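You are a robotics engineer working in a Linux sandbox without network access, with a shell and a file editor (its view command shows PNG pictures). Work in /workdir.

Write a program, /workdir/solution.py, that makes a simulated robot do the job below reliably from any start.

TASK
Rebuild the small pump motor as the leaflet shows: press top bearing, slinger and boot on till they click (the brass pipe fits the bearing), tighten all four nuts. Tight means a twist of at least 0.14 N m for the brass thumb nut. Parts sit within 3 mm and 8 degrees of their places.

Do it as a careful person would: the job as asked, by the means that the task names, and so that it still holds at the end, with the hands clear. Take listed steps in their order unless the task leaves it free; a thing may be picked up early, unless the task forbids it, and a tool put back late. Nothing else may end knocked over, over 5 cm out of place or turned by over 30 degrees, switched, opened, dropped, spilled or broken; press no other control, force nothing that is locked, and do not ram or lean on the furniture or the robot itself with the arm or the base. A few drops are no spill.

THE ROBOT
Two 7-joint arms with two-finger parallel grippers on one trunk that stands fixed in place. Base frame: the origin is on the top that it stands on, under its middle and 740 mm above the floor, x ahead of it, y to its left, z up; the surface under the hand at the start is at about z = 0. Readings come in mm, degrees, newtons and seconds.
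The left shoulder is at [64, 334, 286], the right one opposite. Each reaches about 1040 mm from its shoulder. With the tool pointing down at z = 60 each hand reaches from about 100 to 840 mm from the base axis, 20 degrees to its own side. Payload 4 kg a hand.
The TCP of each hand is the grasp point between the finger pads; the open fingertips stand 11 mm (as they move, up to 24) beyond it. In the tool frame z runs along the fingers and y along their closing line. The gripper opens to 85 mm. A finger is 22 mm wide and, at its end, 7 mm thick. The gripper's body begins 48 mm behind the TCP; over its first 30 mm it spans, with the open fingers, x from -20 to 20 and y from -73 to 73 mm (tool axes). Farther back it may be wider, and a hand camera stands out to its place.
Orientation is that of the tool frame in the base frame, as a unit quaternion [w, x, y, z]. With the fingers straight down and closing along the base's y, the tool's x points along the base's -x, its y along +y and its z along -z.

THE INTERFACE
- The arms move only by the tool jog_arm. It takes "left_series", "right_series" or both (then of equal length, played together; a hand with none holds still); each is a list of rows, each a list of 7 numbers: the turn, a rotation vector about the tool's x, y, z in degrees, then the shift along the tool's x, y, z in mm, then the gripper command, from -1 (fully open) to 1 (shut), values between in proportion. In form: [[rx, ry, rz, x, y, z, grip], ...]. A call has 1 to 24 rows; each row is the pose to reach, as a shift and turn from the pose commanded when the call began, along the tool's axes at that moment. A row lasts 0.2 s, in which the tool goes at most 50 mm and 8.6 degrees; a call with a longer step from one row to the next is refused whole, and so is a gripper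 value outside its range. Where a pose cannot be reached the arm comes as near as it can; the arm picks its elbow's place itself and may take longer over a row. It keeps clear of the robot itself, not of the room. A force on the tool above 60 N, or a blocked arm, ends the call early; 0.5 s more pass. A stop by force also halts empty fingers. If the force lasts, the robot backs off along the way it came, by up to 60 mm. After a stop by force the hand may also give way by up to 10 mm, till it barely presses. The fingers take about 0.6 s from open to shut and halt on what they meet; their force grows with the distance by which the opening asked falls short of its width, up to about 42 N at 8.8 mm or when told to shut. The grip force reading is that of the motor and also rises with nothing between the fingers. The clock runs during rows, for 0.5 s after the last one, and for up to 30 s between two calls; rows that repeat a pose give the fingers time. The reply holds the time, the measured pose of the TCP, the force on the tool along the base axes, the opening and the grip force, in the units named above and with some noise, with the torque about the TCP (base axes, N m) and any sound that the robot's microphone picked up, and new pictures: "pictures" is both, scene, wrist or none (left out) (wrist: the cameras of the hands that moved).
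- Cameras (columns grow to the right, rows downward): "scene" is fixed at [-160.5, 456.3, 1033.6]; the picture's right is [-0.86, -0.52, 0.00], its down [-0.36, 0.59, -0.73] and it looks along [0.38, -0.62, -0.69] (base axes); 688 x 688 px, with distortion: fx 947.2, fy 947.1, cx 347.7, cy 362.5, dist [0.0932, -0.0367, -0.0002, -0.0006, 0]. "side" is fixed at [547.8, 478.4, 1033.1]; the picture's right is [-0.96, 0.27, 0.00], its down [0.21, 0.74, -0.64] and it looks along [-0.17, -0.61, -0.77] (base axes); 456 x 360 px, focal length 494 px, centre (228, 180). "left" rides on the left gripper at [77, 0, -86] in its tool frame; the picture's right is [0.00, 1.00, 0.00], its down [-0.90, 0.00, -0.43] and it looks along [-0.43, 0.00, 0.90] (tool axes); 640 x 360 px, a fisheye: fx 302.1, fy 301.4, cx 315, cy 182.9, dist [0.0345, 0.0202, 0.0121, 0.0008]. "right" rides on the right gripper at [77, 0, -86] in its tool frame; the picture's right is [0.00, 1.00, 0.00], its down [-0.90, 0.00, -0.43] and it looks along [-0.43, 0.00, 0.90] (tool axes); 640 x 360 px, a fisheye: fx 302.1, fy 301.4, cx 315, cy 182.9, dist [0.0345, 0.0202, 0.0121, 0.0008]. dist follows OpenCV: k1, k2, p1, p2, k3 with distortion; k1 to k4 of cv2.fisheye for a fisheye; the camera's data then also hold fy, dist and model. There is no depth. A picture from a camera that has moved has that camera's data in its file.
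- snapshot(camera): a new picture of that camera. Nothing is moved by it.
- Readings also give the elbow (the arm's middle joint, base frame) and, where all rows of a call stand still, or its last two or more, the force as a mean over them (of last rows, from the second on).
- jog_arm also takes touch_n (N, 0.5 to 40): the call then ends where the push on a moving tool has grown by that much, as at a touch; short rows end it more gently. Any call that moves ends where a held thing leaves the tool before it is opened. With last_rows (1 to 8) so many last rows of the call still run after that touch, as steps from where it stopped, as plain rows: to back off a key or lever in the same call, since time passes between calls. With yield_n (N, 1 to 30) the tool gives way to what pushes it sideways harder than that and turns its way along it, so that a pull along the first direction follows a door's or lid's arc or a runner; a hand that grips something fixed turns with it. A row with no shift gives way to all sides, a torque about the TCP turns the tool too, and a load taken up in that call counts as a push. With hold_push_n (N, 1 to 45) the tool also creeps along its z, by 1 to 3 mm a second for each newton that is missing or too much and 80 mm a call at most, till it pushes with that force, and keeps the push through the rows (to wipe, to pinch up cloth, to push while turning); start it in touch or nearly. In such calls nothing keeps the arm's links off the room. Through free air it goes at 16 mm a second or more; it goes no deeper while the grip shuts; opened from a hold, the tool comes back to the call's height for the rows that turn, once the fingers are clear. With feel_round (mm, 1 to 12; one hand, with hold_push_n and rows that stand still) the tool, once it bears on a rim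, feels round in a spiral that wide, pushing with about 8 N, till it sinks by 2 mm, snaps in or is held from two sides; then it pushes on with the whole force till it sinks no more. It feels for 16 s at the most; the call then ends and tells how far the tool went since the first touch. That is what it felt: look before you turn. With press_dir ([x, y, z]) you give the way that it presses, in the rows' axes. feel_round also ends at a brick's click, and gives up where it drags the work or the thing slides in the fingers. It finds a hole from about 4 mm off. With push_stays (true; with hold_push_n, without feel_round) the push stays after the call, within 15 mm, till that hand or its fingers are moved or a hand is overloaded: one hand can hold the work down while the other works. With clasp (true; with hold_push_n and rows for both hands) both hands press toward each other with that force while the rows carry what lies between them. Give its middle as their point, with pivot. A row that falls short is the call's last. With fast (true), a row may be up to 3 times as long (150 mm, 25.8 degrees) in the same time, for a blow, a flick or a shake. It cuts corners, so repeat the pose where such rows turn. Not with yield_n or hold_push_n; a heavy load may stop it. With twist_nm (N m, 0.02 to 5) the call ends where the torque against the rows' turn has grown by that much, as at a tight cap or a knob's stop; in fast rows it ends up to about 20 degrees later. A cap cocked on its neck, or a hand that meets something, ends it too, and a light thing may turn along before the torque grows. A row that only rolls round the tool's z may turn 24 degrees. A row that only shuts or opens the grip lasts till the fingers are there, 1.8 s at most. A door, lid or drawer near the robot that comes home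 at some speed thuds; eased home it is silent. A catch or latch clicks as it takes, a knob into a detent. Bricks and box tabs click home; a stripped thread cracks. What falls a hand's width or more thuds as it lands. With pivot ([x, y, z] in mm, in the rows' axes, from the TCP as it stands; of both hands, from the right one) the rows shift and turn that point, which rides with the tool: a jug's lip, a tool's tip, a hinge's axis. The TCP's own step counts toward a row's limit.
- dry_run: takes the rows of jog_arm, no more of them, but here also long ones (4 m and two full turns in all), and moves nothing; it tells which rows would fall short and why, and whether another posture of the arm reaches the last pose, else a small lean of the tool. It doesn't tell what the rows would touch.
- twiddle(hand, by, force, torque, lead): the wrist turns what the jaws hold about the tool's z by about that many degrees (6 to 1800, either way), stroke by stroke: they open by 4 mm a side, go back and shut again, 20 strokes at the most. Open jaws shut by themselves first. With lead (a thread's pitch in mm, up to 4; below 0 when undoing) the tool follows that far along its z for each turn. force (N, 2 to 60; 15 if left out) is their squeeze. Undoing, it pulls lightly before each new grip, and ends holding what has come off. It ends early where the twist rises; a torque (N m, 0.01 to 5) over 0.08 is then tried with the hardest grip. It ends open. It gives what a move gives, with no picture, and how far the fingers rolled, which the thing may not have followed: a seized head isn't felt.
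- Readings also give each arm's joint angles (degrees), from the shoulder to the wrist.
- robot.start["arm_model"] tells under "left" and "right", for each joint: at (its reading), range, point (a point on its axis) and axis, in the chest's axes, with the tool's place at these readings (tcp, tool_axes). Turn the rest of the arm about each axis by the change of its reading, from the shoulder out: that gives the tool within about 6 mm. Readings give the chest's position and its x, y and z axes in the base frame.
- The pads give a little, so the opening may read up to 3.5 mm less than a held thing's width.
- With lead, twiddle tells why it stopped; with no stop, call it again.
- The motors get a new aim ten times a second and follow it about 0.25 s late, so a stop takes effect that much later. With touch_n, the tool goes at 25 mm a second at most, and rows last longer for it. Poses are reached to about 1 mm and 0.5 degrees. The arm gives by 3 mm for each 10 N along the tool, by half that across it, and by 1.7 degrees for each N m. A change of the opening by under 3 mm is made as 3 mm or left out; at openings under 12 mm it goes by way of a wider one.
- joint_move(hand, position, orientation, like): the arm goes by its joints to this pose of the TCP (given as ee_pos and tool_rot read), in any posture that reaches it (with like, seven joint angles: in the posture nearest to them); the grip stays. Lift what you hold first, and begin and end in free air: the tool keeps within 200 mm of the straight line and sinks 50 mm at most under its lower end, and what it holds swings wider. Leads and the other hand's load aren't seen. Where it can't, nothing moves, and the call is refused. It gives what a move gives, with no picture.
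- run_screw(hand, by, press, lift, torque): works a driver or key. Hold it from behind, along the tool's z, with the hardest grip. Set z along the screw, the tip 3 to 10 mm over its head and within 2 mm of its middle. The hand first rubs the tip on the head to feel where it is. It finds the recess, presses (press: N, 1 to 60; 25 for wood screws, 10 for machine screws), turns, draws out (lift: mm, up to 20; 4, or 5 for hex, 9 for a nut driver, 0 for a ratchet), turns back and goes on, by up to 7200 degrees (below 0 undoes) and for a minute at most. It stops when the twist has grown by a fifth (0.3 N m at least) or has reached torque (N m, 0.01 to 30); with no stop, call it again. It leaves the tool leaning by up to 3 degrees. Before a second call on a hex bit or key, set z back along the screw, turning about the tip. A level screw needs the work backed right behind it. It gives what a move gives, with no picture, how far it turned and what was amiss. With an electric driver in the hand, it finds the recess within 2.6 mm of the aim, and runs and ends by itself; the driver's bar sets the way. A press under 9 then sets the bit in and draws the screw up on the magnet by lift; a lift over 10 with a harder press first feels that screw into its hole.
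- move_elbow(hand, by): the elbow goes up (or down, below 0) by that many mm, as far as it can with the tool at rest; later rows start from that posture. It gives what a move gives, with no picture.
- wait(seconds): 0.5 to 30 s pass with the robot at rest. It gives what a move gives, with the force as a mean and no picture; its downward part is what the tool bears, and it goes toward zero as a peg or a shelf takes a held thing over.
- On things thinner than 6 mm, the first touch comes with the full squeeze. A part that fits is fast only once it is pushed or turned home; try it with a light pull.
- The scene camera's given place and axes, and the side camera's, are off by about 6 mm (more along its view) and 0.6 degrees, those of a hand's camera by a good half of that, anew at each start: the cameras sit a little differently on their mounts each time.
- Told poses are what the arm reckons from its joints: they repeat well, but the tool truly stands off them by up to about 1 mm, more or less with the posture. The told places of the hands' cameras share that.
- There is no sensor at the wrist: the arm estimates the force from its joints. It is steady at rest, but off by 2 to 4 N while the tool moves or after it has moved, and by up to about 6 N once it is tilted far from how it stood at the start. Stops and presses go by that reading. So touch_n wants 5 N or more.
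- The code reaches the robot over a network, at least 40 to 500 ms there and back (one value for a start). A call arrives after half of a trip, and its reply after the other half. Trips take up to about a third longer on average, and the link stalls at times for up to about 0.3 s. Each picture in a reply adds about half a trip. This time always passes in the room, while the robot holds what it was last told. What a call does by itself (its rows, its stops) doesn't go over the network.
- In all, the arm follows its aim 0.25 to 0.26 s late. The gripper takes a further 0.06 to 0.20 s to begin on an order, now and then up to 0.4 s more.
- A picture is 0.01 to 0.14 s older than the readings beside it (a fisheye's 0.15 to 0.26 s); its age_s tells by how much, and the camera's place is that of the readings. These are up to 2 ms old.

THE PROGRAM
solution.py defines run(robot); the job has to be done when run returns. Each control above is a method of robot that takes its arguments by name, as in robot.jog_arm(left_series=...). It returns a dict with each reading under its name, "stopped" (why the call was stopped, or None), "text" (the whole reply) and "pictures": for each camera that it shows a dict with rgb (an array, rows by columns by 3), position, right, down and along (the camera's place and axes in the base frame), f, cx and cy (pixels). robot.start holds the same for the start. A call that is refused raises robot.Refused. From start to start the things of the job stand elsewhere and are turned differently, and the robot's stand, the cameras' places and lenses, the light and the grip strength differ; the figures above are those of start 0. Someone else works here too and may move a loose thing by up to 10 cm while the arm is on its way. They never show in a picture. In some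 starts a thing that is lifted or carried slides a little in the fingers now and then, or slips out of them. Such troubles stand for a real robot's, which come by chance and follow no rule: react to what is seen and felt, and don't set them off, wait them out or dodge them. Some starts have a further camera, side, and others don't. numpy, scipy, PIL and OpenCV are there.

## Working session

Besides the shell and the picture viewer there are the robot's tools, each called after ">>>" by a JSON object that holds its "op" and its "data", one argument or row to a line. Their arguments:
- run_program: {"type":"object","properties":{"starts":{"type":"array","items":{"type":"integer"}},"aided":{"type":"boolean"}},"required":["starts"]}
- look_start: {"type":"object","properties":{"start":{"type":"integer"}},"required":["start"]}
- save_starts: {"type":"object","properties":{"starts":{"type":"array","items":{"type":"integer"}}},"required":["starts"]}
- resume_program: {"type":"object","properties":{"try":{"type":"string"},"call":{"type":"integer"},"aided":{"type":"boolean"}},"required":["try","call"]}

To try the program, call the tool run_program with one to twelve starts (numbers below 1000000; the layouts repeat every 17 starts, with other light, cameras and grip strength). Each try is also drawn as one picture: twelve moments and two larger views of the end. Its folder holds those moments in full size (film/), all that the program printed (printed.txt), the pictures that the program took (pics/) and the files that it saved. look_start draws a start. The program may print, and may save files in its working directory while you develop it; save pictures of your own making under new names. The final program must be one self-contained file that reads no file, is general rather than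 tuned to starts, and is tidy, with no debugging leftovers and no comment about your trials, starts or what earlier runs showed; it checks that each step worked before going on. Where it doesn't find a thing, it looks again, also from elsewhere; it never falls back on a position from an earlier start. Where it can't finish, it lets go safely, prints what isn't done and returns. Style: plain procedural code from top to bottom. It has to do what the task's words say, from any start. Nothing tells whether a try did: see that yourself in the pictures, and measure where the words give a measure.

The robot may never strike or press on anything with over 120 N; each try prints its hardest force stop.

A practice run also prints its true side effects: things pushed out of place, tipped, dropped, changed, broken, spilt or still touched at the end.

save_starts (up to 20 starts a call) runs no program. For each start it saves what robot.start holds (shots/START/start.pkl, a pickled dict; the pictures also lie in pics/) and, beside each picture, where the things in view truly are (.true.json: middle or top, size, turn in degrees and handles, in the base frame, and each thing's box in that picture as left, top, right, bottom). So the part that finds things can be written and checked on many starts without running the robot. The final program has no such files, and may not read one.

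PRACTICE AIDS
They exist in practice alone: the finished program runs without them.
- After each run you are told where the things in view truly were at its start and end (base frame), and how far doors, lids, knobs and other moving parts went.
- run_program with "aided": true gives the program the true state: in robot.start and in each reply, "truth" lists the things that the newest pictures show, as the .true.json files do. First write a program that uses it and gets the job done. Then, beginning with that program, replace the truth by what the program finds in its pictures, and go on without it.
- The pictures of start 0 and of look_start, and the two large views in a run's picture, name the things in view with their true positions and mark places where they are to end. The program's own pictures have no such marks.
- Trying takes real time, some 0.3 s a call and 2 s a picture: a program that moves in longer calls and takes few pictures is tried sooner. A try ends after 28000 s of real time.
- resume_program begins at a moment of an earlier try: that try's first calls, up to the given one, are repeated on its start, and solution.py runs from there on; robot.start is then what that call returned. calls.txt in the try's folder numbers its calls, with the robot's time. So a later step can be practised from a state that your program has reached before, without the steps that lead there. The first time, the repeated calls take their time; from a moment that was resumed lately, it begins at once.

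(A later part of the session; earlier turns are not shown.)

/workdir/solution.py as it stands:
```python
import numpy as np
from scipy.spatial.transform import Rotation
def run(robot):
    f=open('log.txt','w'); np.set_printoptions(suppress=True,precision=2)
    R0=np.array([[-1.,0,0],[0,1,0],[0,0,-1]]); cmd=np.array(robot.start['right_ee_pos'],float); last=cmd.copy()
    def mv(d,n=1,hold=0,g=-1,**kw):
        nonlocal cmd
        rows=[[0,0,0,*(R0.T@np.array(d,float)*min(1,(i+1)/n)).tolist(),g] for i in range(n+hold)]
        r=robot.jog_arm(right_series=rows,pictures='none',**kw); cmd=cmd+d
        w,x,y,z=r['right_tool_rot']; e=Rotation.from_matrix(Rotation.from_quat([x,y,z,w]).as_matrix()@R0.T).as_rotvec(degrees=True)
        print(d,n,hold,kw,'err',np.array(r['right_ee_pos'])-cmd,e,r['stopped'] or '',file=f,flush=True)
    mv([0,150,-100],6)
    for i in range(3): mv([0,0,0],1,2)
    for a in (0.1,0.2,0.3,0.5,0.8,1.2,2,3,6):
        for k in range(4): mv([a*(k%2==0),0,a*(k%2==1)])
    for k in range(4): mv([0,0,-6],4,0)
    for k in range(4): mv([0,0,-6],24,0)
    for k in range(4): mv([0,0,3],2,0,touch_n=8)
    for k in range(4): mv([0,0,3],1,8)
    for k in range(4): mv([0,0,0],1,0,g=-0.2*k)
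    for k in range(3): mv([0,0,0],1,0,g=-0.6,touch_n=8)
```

View /workdir/v/a.png

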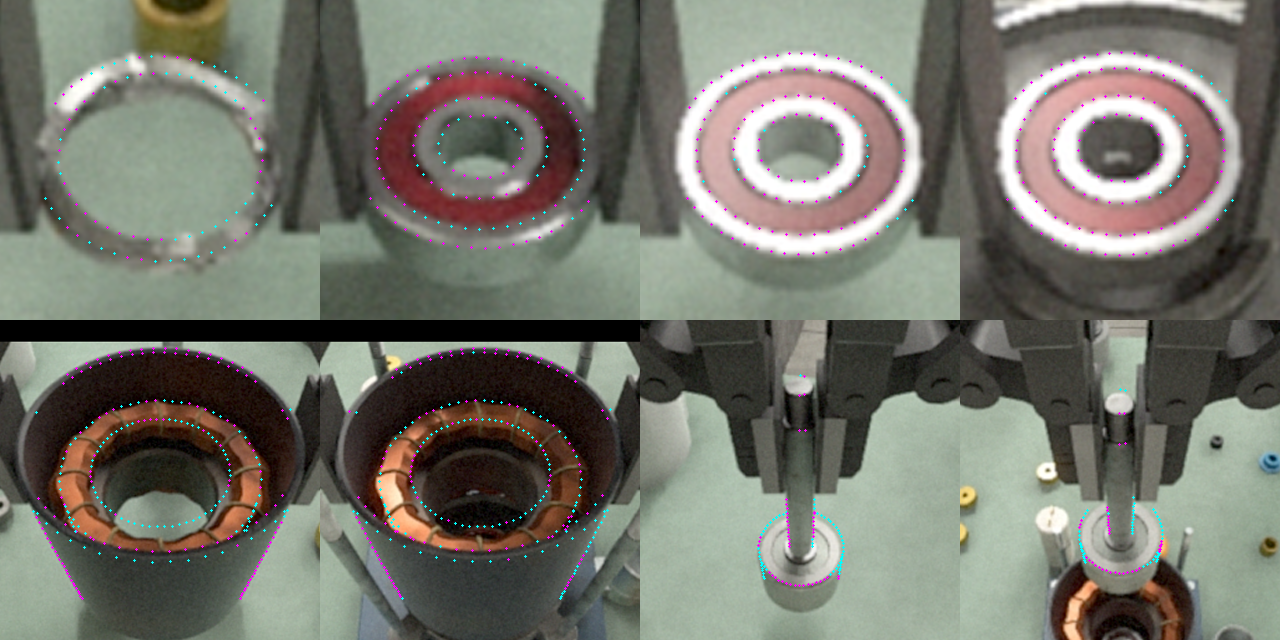

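```bash
cd /workdir && ls dev dev/src runs && wc -l dev/src/*.py && cat dev/build.py && cat dev/src/10_head.py dev/src/12_dbg.py dev/src/15_parts.py dev/src/20_geom.py
```

```text
dev:
base.py
build.py
cal007.pkl
e1.py
e2.py
e3.py
e4.py
e5.py
e6.py
exp1.py
fit0.py
fit1.py
kin.py
m0.py
src
state007.pkl
t1.py
t10.py
t11.py
t2.py
t3.py
t4.py
t5.py
t6.py
t7.py
t7b.py
t8.py
t9.py
u.py
v.py

dev/src:
10_head.py
12_dbg.py
15_parts.py
20_geom.py
25_hand.py
30_edges.py
35_jig.py
40_find.py
45_room.py
50_arm.py
55_survey.py
60_pick.py
90_main.py

runs:
002_start0
003_start0
004_start0
005_start0
005_start13
005_start8
006_start0
007_start0
007_start12
007_start13
007_start14
007_start15
007_start3
007_start4
007_start7
007_start9
008_start0
008_start9
009_start0
   18 dev/src/10_head.py
   20 dev/src/12_dbg.py
   46 dev/src/15_parts.py
   90 dev/src/20_geom.py
   36 dev/src/25_hand.py
  116 dev/src/30_edges.py
   70 dev/src/35_jig.py
  160 dev/src/40_find.py
   75 dev/src/45_room.py
  151 dev/src/50_arm.py
   62 dev/src/55_survey.py
  143 dev/src/60_pick.py
   42 dev/src/90_main.py
 1029 total
#!/usr/bin/env python3
# build.py [final] | [resume RUNFOLDER STEP]
import sys,glob,re,base64,zlib,ast
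final='final' in sys.argv
src=''.join(open(f).read() for f in sorted(glob.glob('/workdir/dev/src/*.py')) if not(final and 'dbg' in f))
if final:
    src=''.join(l for l in src.splitlines(True) if not l.rstrip().endswith('#DBG') and not l.strip().startswith('log('))
else:
    state='None'
    if 'resume' in sys.argv:
        d,step=sys.argv[2:4]
        state=repr(base64.b64encode(zlib.compress(open(f'{d}/state_{step}.pkl','rb').read())).decode())
        n=re.findall(r'=== step %s after call (\d+)'%step,open(d+'/log.txt').read())[-1]
        print('resume',d,'call',n); src+=f'\nFIRST={step!r}\nCALLS[0]={n}\n'
    src+=f'\nSTATE={state}\n'
ast.parse(src); open('/workdir/solution.py','w').write(src); print(len(src.splitlines()),'lines')
"""Rebuilds the small pump motor on its jig, in the order of the leaflet.

The right hand does the work and finds everything with its own camera; the left hand is parked.
Lengths are in mm and angles in degrees. A hand pose is [x, y, z, heading, lean]: the heading is
the direction in which the hand's camera sticks out, the lean tips the wrist toward that side.
"""
import functools
import itertools
import math
from types import SimpleNamespace

import cv2
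import numpy as np
from scipy.spatial.transform import Rotation

# What is known about the robot and the bench while the program runs.
S = SimpleNamespace()

import time, pickle, base64, zlib
np.set_printoptions(suppress=True, precision=1, linewidth=200)
T0 = time.time(); LOG = open('log.txt', 'w'); CALLS = [0]; PICS = [0]; TAG = ['']
def log(*a):
    print('[%d %.0f/%.0f]' % (CALLS[0], S.reply.get('time_s', 0), time.time() - T0), *[round(float(x), 2) if isinstance(x, (float, np.floating)) else x for x in a], file=LOG, flush=True)
def note(control, arguments):
    CALLS[0] += 1; r = S.reply
    extra = [k + (': %s' % (v,) if v is not None and v is not True else '') for k, v in r.items() if not k.startswith(('left_', 'right_', 'chest', 'text', 'time_s', 'pictures', 'stopped', 'truth', 'arm_model'))]
    opts = {k: v for k, v in arguments.items() if k not in ('right_series', 'left_series', 'pictures', 'position', 'orientation', 'like', 'hand')}
    if 'right_ee_pos' in r:
        log('   ', control[:5], opts or '', here(), 'w', r['right_width'], 'F', np.array(r['right_ft_force']), 'q3 %.0f' % r['right_joint angles'][2], r['stopped'] or '', *extra)
    else: log('   ', control, opts, *extra)
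def keep(picture):
    PICS[0] += 1; tcp, R = tool()
    pickle.dump(dict(picture, tcp=tcp, R=R, width=opening(), tag=TAG[0], mount=S.mount, held=S.held, jig=getattr(S, 'jig', None), jig_yaw=getattr(S, 'jig_yaw', 0)), open('p%03d.pkl' % PICS[0], 'wb'))
    log('    picture', PICS[0], TAG[0])
def checkpoint(step):
    TAG[0] = str(step)
    pickle.dump({k: v for k, v in vars(S).items() if k not in ('robot', 'reply', 'dbg', 'cams')}, open('state_%s.pkl' % step, 'wb'))
    log('=== step', step, 'after call', CALLS[0])

# The jig, in its own frame: x points away from its label, z up from the bench.
STUDS = [(35.35, 35.35), (35.35, -35.35), (-35.35, -35.35), (-35.35, 35.35)]
STUD_TOP = 128.8
CUP = (0., 80.3)

# Colours relative to the green mat: the logs of brightness, red over green and blue over green,
# and how far each may stray.
COLOURS = {
    'mat': ((-0.3, 0, 0), (0.7, 0.05, 0.05)),
    'glare': ((0.5, 0.15, 0), (0.25, 0.08, 0.2)),
    'steel': ((-0.2, 0.15, 0.07), (0.7, 0.07, 0.07)),
    'cream': ((0.1, 0.18, 0.03), (0.4, 0.07, 0.07)),
    'black': ((-1.2, 0.09, 0.05), (0.7, 0.15, 0.15)),
    'red': ((-0.4, 0.75, 0.15), (0.8, 0.4, 0.12)),
    'copper': ((-1.1, 0.75, -0.4), (0.8, 0.3, 0.25)),
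    'brass': ((-0.2, 0.27, -0.55), (0.8, 0.15, 0.35)),
    'blue': ((-0.2, -0.33, 0.32), (0.9, 0.2, 0.12)),
    'orange': ((0, 0.58, -0.8), (0.6, 0.25, 0.6)),
}

# The parts as upright tubes (inner radius, outer radius, foot, top, colour); the first is the plainest.
SHAPES = {
    'spring': [(11.8, 14.5, 2, 5.5, 'steel')],
    'bearing': [(8, 12.4, 0, 9, 'red'), (5, 8, 0, 9, None), (12.4, 15, 0, 9, None)],
    'stator': [(22, 32, 10, 63, 'copper'), (38.3, 41, 0, 80, 'black')],
    'rotor': [(0, 18.4, 21, 49, 'steel'), (0, 5, 0, 126, None), (0, 4, 126, 138, None)],
    'fan': [(8.8, 30, 8.5, 10.5, 'cream'), (5, 8.8, 0, 28, 'cream')],
    'sleeve': [(5.3, 7.8, 0, 12, 'brass')],
    'bell': [(20, 41.3, 4, 12, 'steel'), (6.6, 20, 12, 32, 'steel')],
    'spacer': [(2.9, 7, 0, 10, 'black')],
    'nut': [(2.5, 10.7, 4, 13, 'brass')],
    'slinger': [(5, 8.5, 0, 12, 'blue'), (8.5, 12.5, 0, 2, 'blue')],
    'capacitor': [(0, 12.5, 0, 55, 'cream')],
    'boot': [(0, 13, 20.5, 23, 'orange'), (0, 15.3, 0, 20.5, None)],
    'pipe': [(5.6, 10.2, 59, 66, 'brass'), (5.6, 7.6, 0, 59, None)],
}
COUNTS = {'bearing': 2, 'spacer': 4, 'nut': 4}

# Where each part is held: its radius there, the fingertips' height, and the height of what lies under them.
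GRIPS = {
    'spring': (14.5, 3, 0), 'bearing': (15, 4, 0), 'stator': (41, 56, 0), 'rotor': (5, 102, 49),
    'fan': (8.8, 21.5, 19.5), 'sleeve': (7.8, 3, 0), 'bell': (20, 20, 15), 'spacer': (7, 2.5, 0),
    'nut': (10.7, 4.5, 0), 'slinger': (8.5, 3.5, 2), 'capacitor': (12.5, 36, 0), 'boot': (15.3, 6, 0),
    'pipe': (10.2, 48, 0),
}

# ---------------------------------------------------------------- geometry and cameras

def wrap(angle, period=360):
    return (angle + period / 2) % period - period / 2


def unit(angle):
    return np.array([math.cos(math.radians(angle)), math.sin(math.radians(angle))])


def bearing_of(v):
    return math.degrees(math.atan2(v[1], v[0]))


def turn_about(axis, angle):
    x, y, z = axis
    k = np.array([[0, -z, y], [z, 0, -x], [-y, x, 0]])
    return np.eye(3) + math.sin(math.radians(angle)) * k + (1 - math.cos(math.radians(angle))) * k @ k


def spin(angle):
    return turn_about((0, 0, 1), angle)


def tool_axes(heading, lean):
    return spin(heading) @ turn_about((0, 1, 0), lean) @ np.diag([1., -1, -1])


def disc_grid(radius, step):
    g = np.arange(-round(radius / step), round(radius / step) + 1) * step
    points = np.stack(np.meshgrid(g, g, [0.]), -1).reshape(-1, 3)
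    return points[np.linalg.norm(points, axis=1) <= radius + 1e-6]


def project(cam, points):
    """The pixels at which points of the base frame show."""
    v = (np.asarray(points, float) - cam.eye) @ cam.axes.T
    k, r = cam.dist, np.hypot(v[..., 0], v[..., 1]) + 1e-9
    if cam.fisheye:
        t = np.minimum(np.arctan2(r, v[..., 2]), 1.5)
        t2 = t * t
        t = t * (1 + t2 * (k[0] + t2 * (k[1] + t2 * (k[2] + t2 * k[3]))))
    else:
        t = r / np.maximum(v[..., 2], 1e-3)
        t2 = np.minimum(t * t, 1)
        t = t * (1 + t2 * (k[0] + t2 * k[1]))
    return cam.centre + cam.focal * v[..., :2] * (t / r)[..., None]


def sample(image, pixels):
    """The image at these pixels; zero outside of it."""
    flat = np.asarray(pixels, np.float32).reshape(-1, 2)
    padded = np.zeros((-(-len(flat) // 256) * 256 or 256, 2), np.float32)
    padded[:len(flat)] = flat
    values = cv2.remap(image, padded.reshape(-1, 256, 2), None, cv2.INTER_LINEAR)
    return values.reshape(len(padded), -1)[:len(flat)].reshape(pixels.shape[:-1] + image.shape[2:])


def mounted(cam, mount):
    """The camera with its mount's error (a shift and a turn in its own axes) taken out."""
    out = SimpleNamespace(**vars(cam))
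    out.eye = cam.told_eye + mount[:3] @ cam.told_axes
    out.axes = Rotation.from_rotvec(mount[3:6], degrees=True).as_matrix() @ cam.told_axes
    return out


def read_picture(picture):
    """A picture with its camera, its edge directions and its colours relative to the green mat."""
    u, _, vt = np.linalg.svd(np.array([picture['right'], picture['down'], picture['along']], float))
    cam = SimpleNamespace(
        told_eye=np.array(picture['position'], float), told_axes=u @ vt,
        focal=np.array([picture['f'], picture.get('fy', picture['f'])]),
        centre=np.array([picture['cx'], picture['cy']]), dist=picture.get('dist', [0] * 5),
        fisheye=picture.get('model') == 'fisheye',
        likes={}, image=cv2.GaussianBlur(np.asarray(picture['rgb'], np.float32), (0, 0), 0.6))
    cam.rgb = picture['rgb']  #DBG
    cam.clear = np.zeros(cam.image.shape[:2], np.float32)
    cam.clear[3:-3, 3:-3] = 1
    logs = np.log(cam.image + 4)
    cam.image = np.sqrt(128 * cam.image + 500) * 2
    cam.image += cv2.GaussianBlur(cam.image - cam.image.mean(2, keepdims=True), (0, 0), 0.7) * 1.5
    dx, dy = (cv2.Sobel(cam.image, -1, a, 1 - a, scale=1 / 8) for a in (1, 0))
    cam.tensor = np.dstack([(dx * dx).sum(2), (dx * dy).sum(2), (dy * dy).sum(2)])
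    tone = np.dstack([logs[..., 1], logs[..., 0] - logs[..., 1], logs[..., 2] - logs[..., 1]])
    some = tone[::3, ::3].reshape(-1, 3)
    green = some[(some[:, 1] + some[:, 2] < -0.2) & (some[:, 1:].max(1) < -0.02) & (some[:, 0] > 3.8)]
    cam.tone = tone - (np.median(green, 0) if len(green) > 200 else np.float32([4.9, -0.16, -0.14]))
    return mounted(cam, np.zeros(6))
```

```bash
cd /workdir && cat dev/src/25_hand.py dev/src/30_edges.py dev/src/35_jig.py
```

```text
# ---------------------------------------------------------------- the shape of the hand

def fingertip(width):
    """How far the fingertips stand beyond the TCP at this opening."""
    return math.sqrt(57.15 ** 2 - (width / 2 - 5.3) ** 2) - 32.7


def finger_boxes(width):
    """Boxes (x, y and z ranges in the tool frame) round the finger on the +y side."""
    t, h = fingertip(width), width / 2
    return [(-11, 11, h, h + 7.5, t - 10, t), (-11, 11, h, h + 10, t - 22, t - 10),
            (-11, 11, h, h + 13, t - 38, t - 22), (-20, 20, h - 3, h + 26, t - 50, t - 38),
            (-20, 20, h / 2, h + 31, t - 75, t - 50)]


def box_points(box, step):
    sides = [np.linspace(box[i], box[i + 1], math.ceil((box[i + 1] - box[i]) / step) + 1) for i in (0, 2, 4)]
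    return np.stack(np.meshgrid(*sides), -1).reshape(-1, 3)


def blank_out(cam, points):
    """Marks what lies behind these points (a convex body) as unseen."""
    hull = cv2.convexHull(np.clip(project(cam, points), -2000, 2000).round().astype(np.int32))
    cv2.fillConvexPoly(cam.clear, hull, 0)
    cv2.polylines(cam.clear, [hull], True, 0, 2)


def hand_view(picture, tcp, axes, width):
    """A picture of the hand's camera, with the fingers blanked out."""
    cam = mounted(read_picture(picture), S.mount)
    cam.tcp, cam.tool = tcp, axes
    for box in finger_boxes(width):
        for side in (1, -1):
            blank_out(cam, box_points(box, 20) * [1, side, 1] @ axes.T + tcp)
    return cam

# ---------------------------------------------------------------- fitting outlines to edges

def circle(x, y, z, r, count=None):
    """Points on a level circle, each followed by its tangent."""
    count = count or int(np.clip(4 * r, 20, 64))
    a = (np.arange(count) + 0.5) * 2 * np.pi / count
    return np.stack([x + r * np.cos(a), y + r * np.sin(a), z + 0 * a, -np.sin(a), np.cos(a), 0 * a], 1)


def segment(a, b, count):
    a, b = np.array(a, float), np.array(b, float)
    along = a + (b - a) * (np.arange(count)[:, None] + 0.5) / count
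    return np.hstack([along, np.tile((b - a) / np.linalg.norm(b - a), (count, 1))])


def flanks(x, y, r, z0, z1, eye):
    """The two upright lines that bound a cylinder as it is seen from the eye."""
    d = eye[:2] - [x, y]
    if np.linalg.norm(d) < r + 20:
        return np.zeros((0, 6))
    half = math.degrees(math.acos(r / np.linalg.norm(d)))
    feet = [[x, y] + r * unit(bearing_of(d) + side * half) for side in (1, -1)]
    return np.vstack([segment([*p, z0], [*p, z1], max(1, int((z1 - z0) / 3))) for p in feet])


def placed(edges, origin, axes):
    return np.hstack([edges[:, :3] @ axes.T + origin, edges[:, 3:] @ axes.T])


def hidden(points, eye, tubes, slack=0.35):
    """Which points lie behind tubes (inner radius, outer radius, foot, top) about the z axis."""
    d, out = eye - points, np.zeros(len(points), bool)
    d[:, 2] = np.maximum(d[:, 2], 1e-3)
    nearest = -(points[:, :2] * d[:, :2]).sum(1) / ((d[:, :2] ** 2).sum(1) + 1e-9)
    for inner, outer, z0, z1 in tubes:
        t0 = np.maximum((z0 + slack - points[:, 2]) / d[:, 2], 0)
        t1 = np.minimum((z1 - slack - points[:, 2]) / d[:, 2], 1)
        r = [np.linalg.norm(points[:, :2] + t[:, None] * d[:, :2], axis=1)
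             for t in (t0, t1, np.clip(nearest, t0, np.maximum(t0, t1)))]
        out |= (t1 > t0) & (r[2] < outer - slack) & (np.maximum(r[0], r[1]) > (inner + slack if inner else -1))
    return out


def in_view(cam, edges):
    return edges[sample(cam.clear, project(cam, edges[:, :3])) > 0.9]


def pixels_and_normals(cam, edges):
    pixels = project(cam, edges[:, :3])
    t = project(cam, edges[:, :3] + 0.1 * edges[:, 3:]) - pixels
    t /= np.linalg.norm(t, axis=1, keepdims=True) + 1e-9
    return pixels, np.stack([t[:, 1], -t[:, 0]], 1)


def shifted(cam, image, points, shifts):
    """The image at these points, for each small shift of them."""
    pixels = project(cam, points)
    slope = np.stack([project(cam, points + e) - pixels for e in np.eye(3)], -1)
    return sample(image, pixels + np.einsum('pij,sj->spi', slope, shifts))


def edge_score(cam, edges, shifts):
    """For each shift of the outline, how well it lies on edges of its own direction (up to 1)."""
    if not len(edges):
        return np.zeros(len(shifts))
    n, t = pixels_and_normals(cam, edges)[1], shifted(cam, cam.tensor, edges[:, :3], shifts)
    across = t[..., 0] * n[:, 0] ** 2 + 2 * t[..., 1] * n[:, 0] * n[:, 1] + t[..., 2] * n[:, 1] ** 2
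    g = np.sqrt(np.maximum(across, 0)) - np.sqrt(np.maximum(t[..., 0] + t[..., 2] - across, 0))
    return (g / (np.abs(g) + 12)).mean(1)


def nearest_edges(cam, pixels, normals, reach):
    """The strongest edge near each pixel along its normal: where it lies, and its weight."""
    s = np.arange(-math.ceil(2 * reach) - 3, math.ceil(2 * reach) + 4) * 0.5
    tangents = np.stack([-normals[:, 1], normals[:, 0]], 1)
    profile = sum(sample(cam.image, (pixels + k * tangents)[:, None] + s[:, None] * normals[:, None])
                  for k in (-1, 0, 1)) / 3
    g, s = np.linalg.norm(profile[:, 3:] - profile[:, :-3], axis=2), s[2:-3] + 0.25
    peaks = g[:, 1:-1] * (g[:, 1:-1] >= np.maximum(g[:, :-2], g[:, 2:]))
    i, rows = np.argmax(peaks * np.exp(-0.5 * (1.5 * s / reach) ** 2), 1), np.arange(len(g))
    a, b, c = g[rows, i], g[rows, i + 1], g[rows, i + 2]
    offset = s[i] + 0.25 * np.clip((a - c) / np.minimum(a - 2 * b + c, -1e-6), -1, 1)
    return pixels + offset[:, None] * normals, np.clip((peaks[rows, i] - 4) / 16, 0, 1)


def fit_edges(model, start, spread, reaches=(2.5, 2, 1.5), prior=None):
    """Fits model(x), a list of (camera, outline), to the pictures.

    Returns x and the share of the outline that lies on an edge.
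    """
    x, spread = np.array(start, float), np.array(spread, float)
    prior = x.copy() if prior is None else np.array(prior, float)
    if sum(len(edges) for _, edges in model(x)) < 8:
        return x, 0.
    for reach in reaches:
        found = []
        for cam, edges in model(x):
            pixels, normals = pixels_and_normals(cam, edges)
            found.append((normals, *nearest_edges(cam, pixels, normals, reach)))

        def misfit(x):
            return np.concatenate([((project(cam, edges[:, :3]) - at) * normals).sum(1)
                                   for (cam, edges), (normals, at, _) in zip(model(x), found)])

        strength, r0 = np.concatenate([f[2] for f in found]), misfit(x)
        slope = np.stack([(misfit(x + 0.01 * e) - r0) / 0.01 for e in np.eye(len(x))], 1)
        step = np.zeros(len(x))
        for k in range(6):
            w = strength / (1 + ((r0 + slope @ step) / max(0.4, reach / (2 + k))) ** 2)
            normal = slope.T @ (w[:, None] * slope) + np.diag(spread ** -2)
            step = -np.linalg.solve(normal, slope.T @ (w * r0) + (x - prior) / spread ** 2)
        x = x + step
    S.dbg = (model(x), found, np.sqrt(np.diag(np.linalg.inv(normal))))  #DBG
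    return x, float(np.mean((np.abs(r0 + slope @ step) < 0.7) & (strength > 0.2)))


# ---------------------------------------------------------------- the jig

def jig_outline(eye):
    """The edges of the bare jig that show from the eye, in the jig's frame."""
    edges = [segment((x, -45, 8), (x, 45, 8), 24) for x in (-64.1, -52.5)]
    edges += [circle(0, 0, 26.9, 15.25), circle(0, 0, 26.9, 19.6)]
    if eye[0] < 65:
        edges.append(segment((65.1, -58, 8), (65.1, 58, 8), 24))
    for side in (1, -1):
        edges.append(segment((-64, 45.1 * side, 8), (-52.5, 45.1 * side, 8), 5))
        edges += [circle(58 * end, 54 * side, 11.1, 3.85, 10) for end in (1, -1)]
        if eye[1] * side < 62:
            edges.append(segment((-60, 61.8 * side, 8), (60, 61.8 * side, 8), 24))
    edges += [stud_outline(x, y, 70, eye) for x, y in STUDS]
    return np.vstack(edges)


def stud_outline(x, y, foot, eye):
    tip = circle(x, y, STUD_TOP, 2.35, 16)
    away = (tip[:, :2] - [x, y]) @ unit(bearing_of([x, y] - eye[:2])) > 0.3
    return np.vstack([tip[away], flanks(x, y, 2.35, foot, STUD_TOP - 1, eye)])


def rough_jig(cams):
    """Looks for a blue square with a grey middle in green surroundings. Returns its place or None."""
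    x, y = np.meshgrid(np.arange(100, 700, 3.), np.arange(-600, 400, 3.), indexing='ij')
    a, b = np.meshgrid(np.arange(-90, 91, 3.), np.arange(-90, 91, 3.))
    r, m = np.hypot(a, b), np.maximum(abs(a), abs(b))
    score = 0
    for cam in cams:
        pixels = project(cam, np.dstack([x, y, 0 * x + 8]))
        tone, seen = sample(cam.tone, pixels), sample(cam.clear, pixels)
        blue = seen * (tone[..., 2] > 0.25) * (tone[..., 2] - tone[..., 1] > 0.35)
        green = seen * (np.abs(tone[..., 1:]).max(2) < 0.1)
        score = score + cv2.filter2D(blue, -1, ((m < 60) & (r > 44)) * 1. - (r < 38) - (m > 70))
        score = score + cv2.filter2D(green, -1, (m > 70) * 0.15 - (m < 60) * 0.5)
    best = np.unravel_index(score.argmax(), score.shape)
    log('rough jig', x[best], y[best], score[best])
    return np.array([x[best], y[best]]) if score[best] > 500 else None


def calibrate(cams, rough):
    """Fits the camera's mount and the jig's pose to views of the jig. Returns them and the fit's quality."""
    origin, shifts, outlines, found = np.array([*rough, 0]), disc_grid(22, 1), [], []
    for cam in cams:
        flat = jig_outline(cam.eye - origin)
        flat = flat[flat[:, 2] < 12]
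        yaws = [np.median([f[1] for f in found])] if found else np.arange(-9, 10, 1.5)
        scores = np.array([edge_score(cam, in_view(cam, placed(flat, origin, spin(a))), shifts) for a in yaws])
        i, j = np.unravel_index(scores.argmax(), scores.shape)
        found.append((origin + shifts[j], yaws[i]))
    slope = np.vstack([np.hstack([np.eye(2), -cam.told_axes[:, :2].T]) for cam in cams])
    guess = np.linalg.solve(slope.T @ slope + np.diag([0, 0, 0.01, 0.01, 0.01]),
                            slope.T @ np.concatenate([f[0][:2] for f in found]))
    origin, axes = np.array([*guess[:2], 0]), spin(found[0][1])
    for cam in cams:
        cam = mounted(cam, np.array([*guess[2:], 0, 0, 0]))
        edges = in_view(cam, placed(jig_outline((cam.eye - origin) @ axes), origin, axes))
        outlines.append(placed(edges, -origin @ axes, axes.T))

    def model(x):
        return [(mounted(cam, x[:6]), placed(edges, x[6:9], spin(x[9]))) for cam, edges in zip(cams, outlines)]

    start = np.array([*guess[2:], 0, 0, 0, *origin, found[0][1]])
    x, quality = fit_edges(model, start, [4, 4, 4, 0.4, 0.4, 0.4, 9, 9, 0.3, 3], (4, 3, 2.5, 2, 1.5, 1.5),
                           prior=np.r_[np.zeros(6), start[6:]])
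    log('calibration', x, quality)
    return x[:6], x[6:9], x[9], quality
```

```bash
cd /workdir && cat dev/src/40_find.py dev/src/45_room.py
```

```text
# ---------------------------------------------------------------- finding the parts

def likeness(cam, colour):
    """How much each pixel looks like that colour (0 to 1)."""
    if colour not in cam.likes:
        middle, spread = np.float32(COLOURS[colour])
        like = 1 / (1 + (((cam.tone - middle) / spread) ** 2).sum(-1) ** 2 / 4)
        cam.likes[colour] = np.maximum(like, 0.6 * likeness(cam, 'glare')) if colour == 'brass' else like
    return cam.likes[colour]


def radius_of(kind):
    return max(tube[1] for tube in SHAPES[kind])


def reach_of(kind):
    return 58 if kind == 'bell' else radius_of(kind)


def height_of(kind):
    return max(tube[3] for tube in SHAPES[kind])


def part_outline(kind, eye):
    """The edges of a part that show from the eye, in the part's frame."""
    tubes = [tube[:4] for tube in SHAPES[kind]]
    rims = {(r, z1) for inner, outer, _, z1 in tubes for r in (inner, outer) if r}
    edges = [circle(0, 0, z, r) for r, z in sorted(rims)]
    edges += [flanks(0, 0, outer, z0, z1, eye) for _, outer, z0, z1 in tubes if z1 - z0 > 15]
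    edges = np.vstack(edges)
    return edges[~hidden(edges[:, :3], eye, tubes)]


def colour_score(cam, kind, origin, shifts):
    """For each shift, how well the part's faces and the ground round it have the colours they should."""
    tubes, eye, scores = [tube[:4] for tube in SHAPES[kind]], cam.eye - origin, []
    faces = [([inner + share * (outer - inner) for share in (0.3, 0.7)], z1, colour)
             for inner, outer, _, z1, colour in SHAPES[kind] if colour]
    ground = [radius_of(kind) + 3] + [7] * (kind == 'spring')
    for radii, z, colour in faces + [(ground, 0, 'mat')]:
        points = np.vstack([circle(0, 0, z, r, 24)[:, :3] for r in radii])
        points = in_view(cam, points[~hidden(points, eye, tubes)] + origin)
        scores.append(shifted(cam, likeness(cam, colour), points, shifts).mean(1) if len(points) else 0 * shifts[:, 0])
    return np.mean(scores[:-1], 0) * (0.4 + 0.6 * scores[-1])


def view_weight(cam, points):
    """How well the camera sees these points: best from near, from above and clear of the fingers."""
    d = cam.eye - points
    return sample(cam.clear, project(cam, points)) * (d[..., 2] / (d * d).sum(-1) * 300) ** 4


def best_views(cams, kind, xy, count=4):
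    rim = circle(*xy, SHAPES[kind][0][3], SHAPES[kind][0][1], 12)[:, :3]
    weights = [view_weight(cam, rim).min() for cam in cams]
    return [cams[i] for i in np.argsort(weights)[::-1][:count] if weights[i] > 0.1 * max(weights)]


def examine(cams, kind, xy):
    """Fits a part that stands on the bench near xy. Returns its place and how sure that is (0 to 1)."""
    origin, cams = np.array([*xy, S.bench]), best_views(cams, kind, xy)
    if not cams:
        return np.array(xy), 0.
    shifts = disc_grid(4 + radius_of(kind) / 5, 0.7)
    edges = np.mean([edge_score(cam, in_view(cam, placed(part_outline(kind, cam.eye - origin), origin, np.eye(3))), shifts)
                     for cam in cams], 0)
    colours = np.mean([colour_score(cam, kind, origin, shifts) for cam in cams], 0)
    scores = (edges + 0.2 * (kind == 'spring')) * colours
    S.why = (round(float(edges[scores.argmax()]), 2), round(float(colours[scores.argmax()]), 2), len(cams))  #DBG
    return (origin + shifts[scores.argmax()])[:2], float(scores.max())


def candidates(cams, kind, ground, count):
    """The cells of a ground grid where the part's plainest face has its colour, with the mat round it."""
    inner, outer, _, z, colour = SHAPES[kind][0]
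    points, step, rim = ground + [0, 0, z], ground[1, 0, 0] - ground[0, 0, 0], radius_of(kind)
    total, weight = 0, 0.02
    for cam in cams:
        w = view_weight(cam, points)[..., None] ** 0.5
        likes = np.dstack([likeness(cam, colour) * (1 - likeness(cam, 'mat')), likeness(cam, 'mat')])
        total, weight = total + w * sample(likes, project(cam, points)), weight + w
    g = np.arange(-round((rim + 8) / step), round((rim + 8) / step) + 1) * step
    r = np.hypot(*np.meshgrid(g, g))
    face, around = (r >= inner) & (r <= outer), (r > rim + 2) & (r <= rim + 8)
    likes = np.float32(total / weight)
    face, around = (cv2.filter2D(likes[..., i], -1, ring / ring.sum(), borderType=cv2.BORDER_CONSTANT)
                    for i, ring in enumerate((face, around)))
    score = face * around ** (2 if kind == 'spacer' else 1)
    peaks = np.argwhere((score >= cv2.dilate(score, np.ones((9, 9)))) & (score > 0.03))
    return [ground[i, j, :2] for i, j in sorted(peaks, key=lambda p: -score[p[0], p[1]])[:count]]


def ground_grid(low, high, step=2.):
    x, y = np.meshgrid(np.arange(low[0], high[0], step), np.arange(low[1], high[1], step), indexing='ij')
    return np.dstack([x, y, 0 * x + S.bench])


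def find_parts(cams, wanted, ground, others=()):
    """The best match for each wanted kind of part, so that no two of them or of the others overlap."""
    rivals = {'nut', 'sleeve'} if {'nut', 'sleeve'} & set(wanted) else set()
    matches = [(*examine(cams, kind, xy), kind) for kind in sorted(set(wanted) | rivals)
               for xy in candidates(cams, kind, ground, wanted.count(kind) + 20)]
    wanted, taken, found = list(wanted), list(others), []
    for xy, sure, kind in sorted(matches, key=lambda m: -m[1] - (radius_of(m[2]) > 25)):
        part = SimpleNamespace(kind=kind, xy=xy, sure=sure, yaw=0.)
        if sure < 0.16 or np.abs(xy - S.jig[:2]).max() < 62 or any(
                np.linalg.norm(xy - p.xy) < radius_of(kind) + reach_of(p.kind) - 6 for p in taken):
            continue
        taken.append(part)
        if kind in wanted:
            wanted.remove(kind)
            found.append(part)
    return found


def ear_outline(yaw):
    rims = [circle(*(50 * unit(yaw + 45 + 90 * i)), 12, r) for i in range(4) for r in (2.9, 7.3)]
    rims = np.vstack(rims)
    return rims[np.hypot(rims[:, 0], rims[:, 1]) > 46]


def pinpoint(cam, part):
    """Measures a part on the bench from close by. Returns whether it is still about where it was."""
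    xy, sure = examine([cam], part.kind, part.xy)
    log('pinpoint', part.kind, xy - part.xy, sure, S.why)
    if sure < 0.17:
        return False
    origin = np.array([*xy, S.bench])
    edges, yaw = part_outline(part.kind, cam.eye - origin), 0
    if part.kind == 'bell':
        yaw = max(range(90), key=lambda a: edge_score(
            cam, in_view(cam, placed(ear_outline(a), origin, np.eye(3))), disc_grid(1, 1)).max())
        edges = np.vstack([edges, ear_outline(yaw)])
    edges = placed(in_view(cam, placed(edges, origin, np.eye(3))), -origin, np.eye(3))
    x, share = fit_edges(lambda x: [(cam, placed(edges, origin + [x[0], x[1], 0], spin(x[2])))], [0, 0, 0],
                         [1, 1, 1 if part.kind == 'bell' else 0.01])
    log('   fit', x, share)
    part.xy = xy + x[:2]
    if part.kind == 'bell':
        part.yaw = yaw + x[2]
    return True


def nameplate(cams, xy):
    """Which way the stator's nameplate faces, by how much that is in doubt, and how well each side was seen."""
    angles = np.arange(360)
    normals = np.array([[*unit(a), 0] for a in angles])
    foot, contrast, weight = normals * 41.3 + [*xy, S.bench], 0, 1e-6
    for cam in cams:
        pixels = project(cam, foot + np.array([[[0, 0, z]] for z in (27, 33, 39, 45, 51, 67, 70, 73)]))
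        light, d = sample(cam.tone, pixels)[..., 0], cam.eye - foot - [0, 0, 40]
        facing = (d * normals).sum(1) / (d * d).sum(1) * 300
        w = np.maximum(facing - 0.12, 0) ** 2 * sample(cam.clear, pixels).min(0)
        contrast, weight = contrast + w * (np.median(light[:5], 0) - light[5:].mean(0)), weight + w
    seen = np.minimum(weight / 0.02, 1)
    evidence = seen * (np.clip(contrast / weight, 0, 0.6) - 0.3)
    scores = np.array([evidence[np.abs(wrap(angles - a)) <= 42].sum() for a in angles])
    likely = wrap(angles[scores > scores.max() - 0.6] - scores.argmax())
    return scores.argmax() + likely.mean(), np.ptp(likely) + 360 * (scores.max() < 4), seen

# ---------------------------------------------------------------- room for the hand

CELL = 2.
LEVELS = np.r_[0:160:5, 160:400:20]
BODY = [(-20, 20, 0, 68, -95, -48), (38, 99, 0, 18, -125, -81), (-58, -30, 0, 20, -118, -82), (35, 80, 0, 46, -170, -135)]


def map_bench(cams):
    """Maps the heights of all that isn't a loose part: what the mat was never seen through is solid."""
    ground = ground_grid(S.jig[:2] + [-480, -560], S.jig[:2] + [420, 340], CELL)
    bare = [cv2.morphologyEx(np.float32(likeness(cam, 'mat') > 0.5) * cam.clear, cv2.MORPH_OPEN, np.ones((3, 3)))
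            for cam in cams]
    heights = np.full(ground.shape[:2], 110, np.float32)
    for z in (80, 60, 45, 30, 20, 10, 1):
        for cam, mat in zip(cams, bare):
            heights[sample(mat, project(cam, ground + [0, 0, z])) > 0.5] = z - 1
    wall = np.argmax((heights == 0).sum(0) > 60)
    S.corner = ground[0, 0, :2]
    for part in S.loose:
        draw_disc(heights, part.xy, reach_of(part.kind) + 5, 0)
    x, y = np.moveaxis((ground - S.jig) @ spin(S.jig_yaw), 2, 0)[:2]
    heights[(abs(x) < 80) & (y > -75) & (y < 105)] = 0
    heights = cv2.morphologyEx(heights, cv2.MORPH_OPEN, np.ones((3, 3)))
    heights[(abs(x) < 65) & (abs(y) < 62)] = 11
    ahead = ground[:, 0, 0] > S.jig[0] + 120
    solid = heights[ahead] > 0
    heights[ahead] = solid * (np.cumsum(solid, 0) * CELL * 1.8 + 4)
    heights[:, :wall] = 999
    draw_disc(heights, S.base, 50, 999)
    S.heights, S.wall = heights, ground[0, wall, 1]


def draw_disc(heights, xy, radius, height):
    x, y = ((np.asarray(xy) - S.corner) / CELL * 16).round().astype(int).tolist()
    cv2.circle(heights, (y, x), int(radius / CELL * 16), float(height), -1, shift=4)


def free_room(but=None):
    """For each level, how far each cell is from anything that rises above it."""
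    heights = S.heights.copy()
    discs = [(p.xy, reach_of(p.kind), height_of(p.kind) + 8 * (p.kind == 'capacitor')) for p in S.loose if p is not but]
    discs += [(on_jig(*stud)[:2], S.stud_radius, STUD_TOP + 2) for stud in STUDS]
    discs += [(S.jig[:2], 42, S.body_top), (S.jig[:2], 6, S.shaft_top), (on_jig(*CUP)[:2], 16, S.cup_top)]
    for xy, radius, height in discs:
        disc = np.zeros_like(heights)
        draw_disc(disc, xy, radius, height)
        heights = np.maximum(heights, disc)
    return np.array([cv2.distanceTransform(np.uint8(heights <= level), cv2.DIST_L2, 5) for level in LEVELS]) * CELL - 1


def gap(room, points, below=3):
    """The least level distance from these points to anything that rises to within `below` of them."""
    level = np.maximum(np.searchsorted(LEVELS, points[:, 2] - S.bench - below, 'right') - 1, 0)
    cells = np.clip(((points[:, :2] - S.corner) / CELL).round().astype(int), 0, np.array(room.shape[1:]) - 1)
    return room[level, cells[:, 0], cells[:, 1]].min()


@functools.lru_cache(None)
def hand_points(width):
    """Points on the fingers, and on the rest of the hand and the wrist, in the tool frame."""
    fingers, body = (np.vstack([box_points(box, step) * [1, side, 1] for box in boxes for side in (1, -1)])
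                     for boxes, step in ((finger_boxes(width), 8), (BODY, 12)))
    wrist = [circle(0, 0, z, 38 if z > -170 else 45, 24)[:, :3] for z in range(-99, -340, -20)]
    return fingers, np.vstack([body, *wrist])


def hand_gap(room, tcp, axes, width):
    """How much room the hand has to spare; its body is given 4 mm more than its fingers."""
    fingers, body = (points @ axes.T + tcp for points in hand_points(round(width)))
    return min(gap(room, fingers), gap(room, body, 6) - 4, body[:, 2].min() - 12)


def on_jig(x, y, z=0):
    return S.jig + spin(S.jig_yaw) @ [x, y, z]
```

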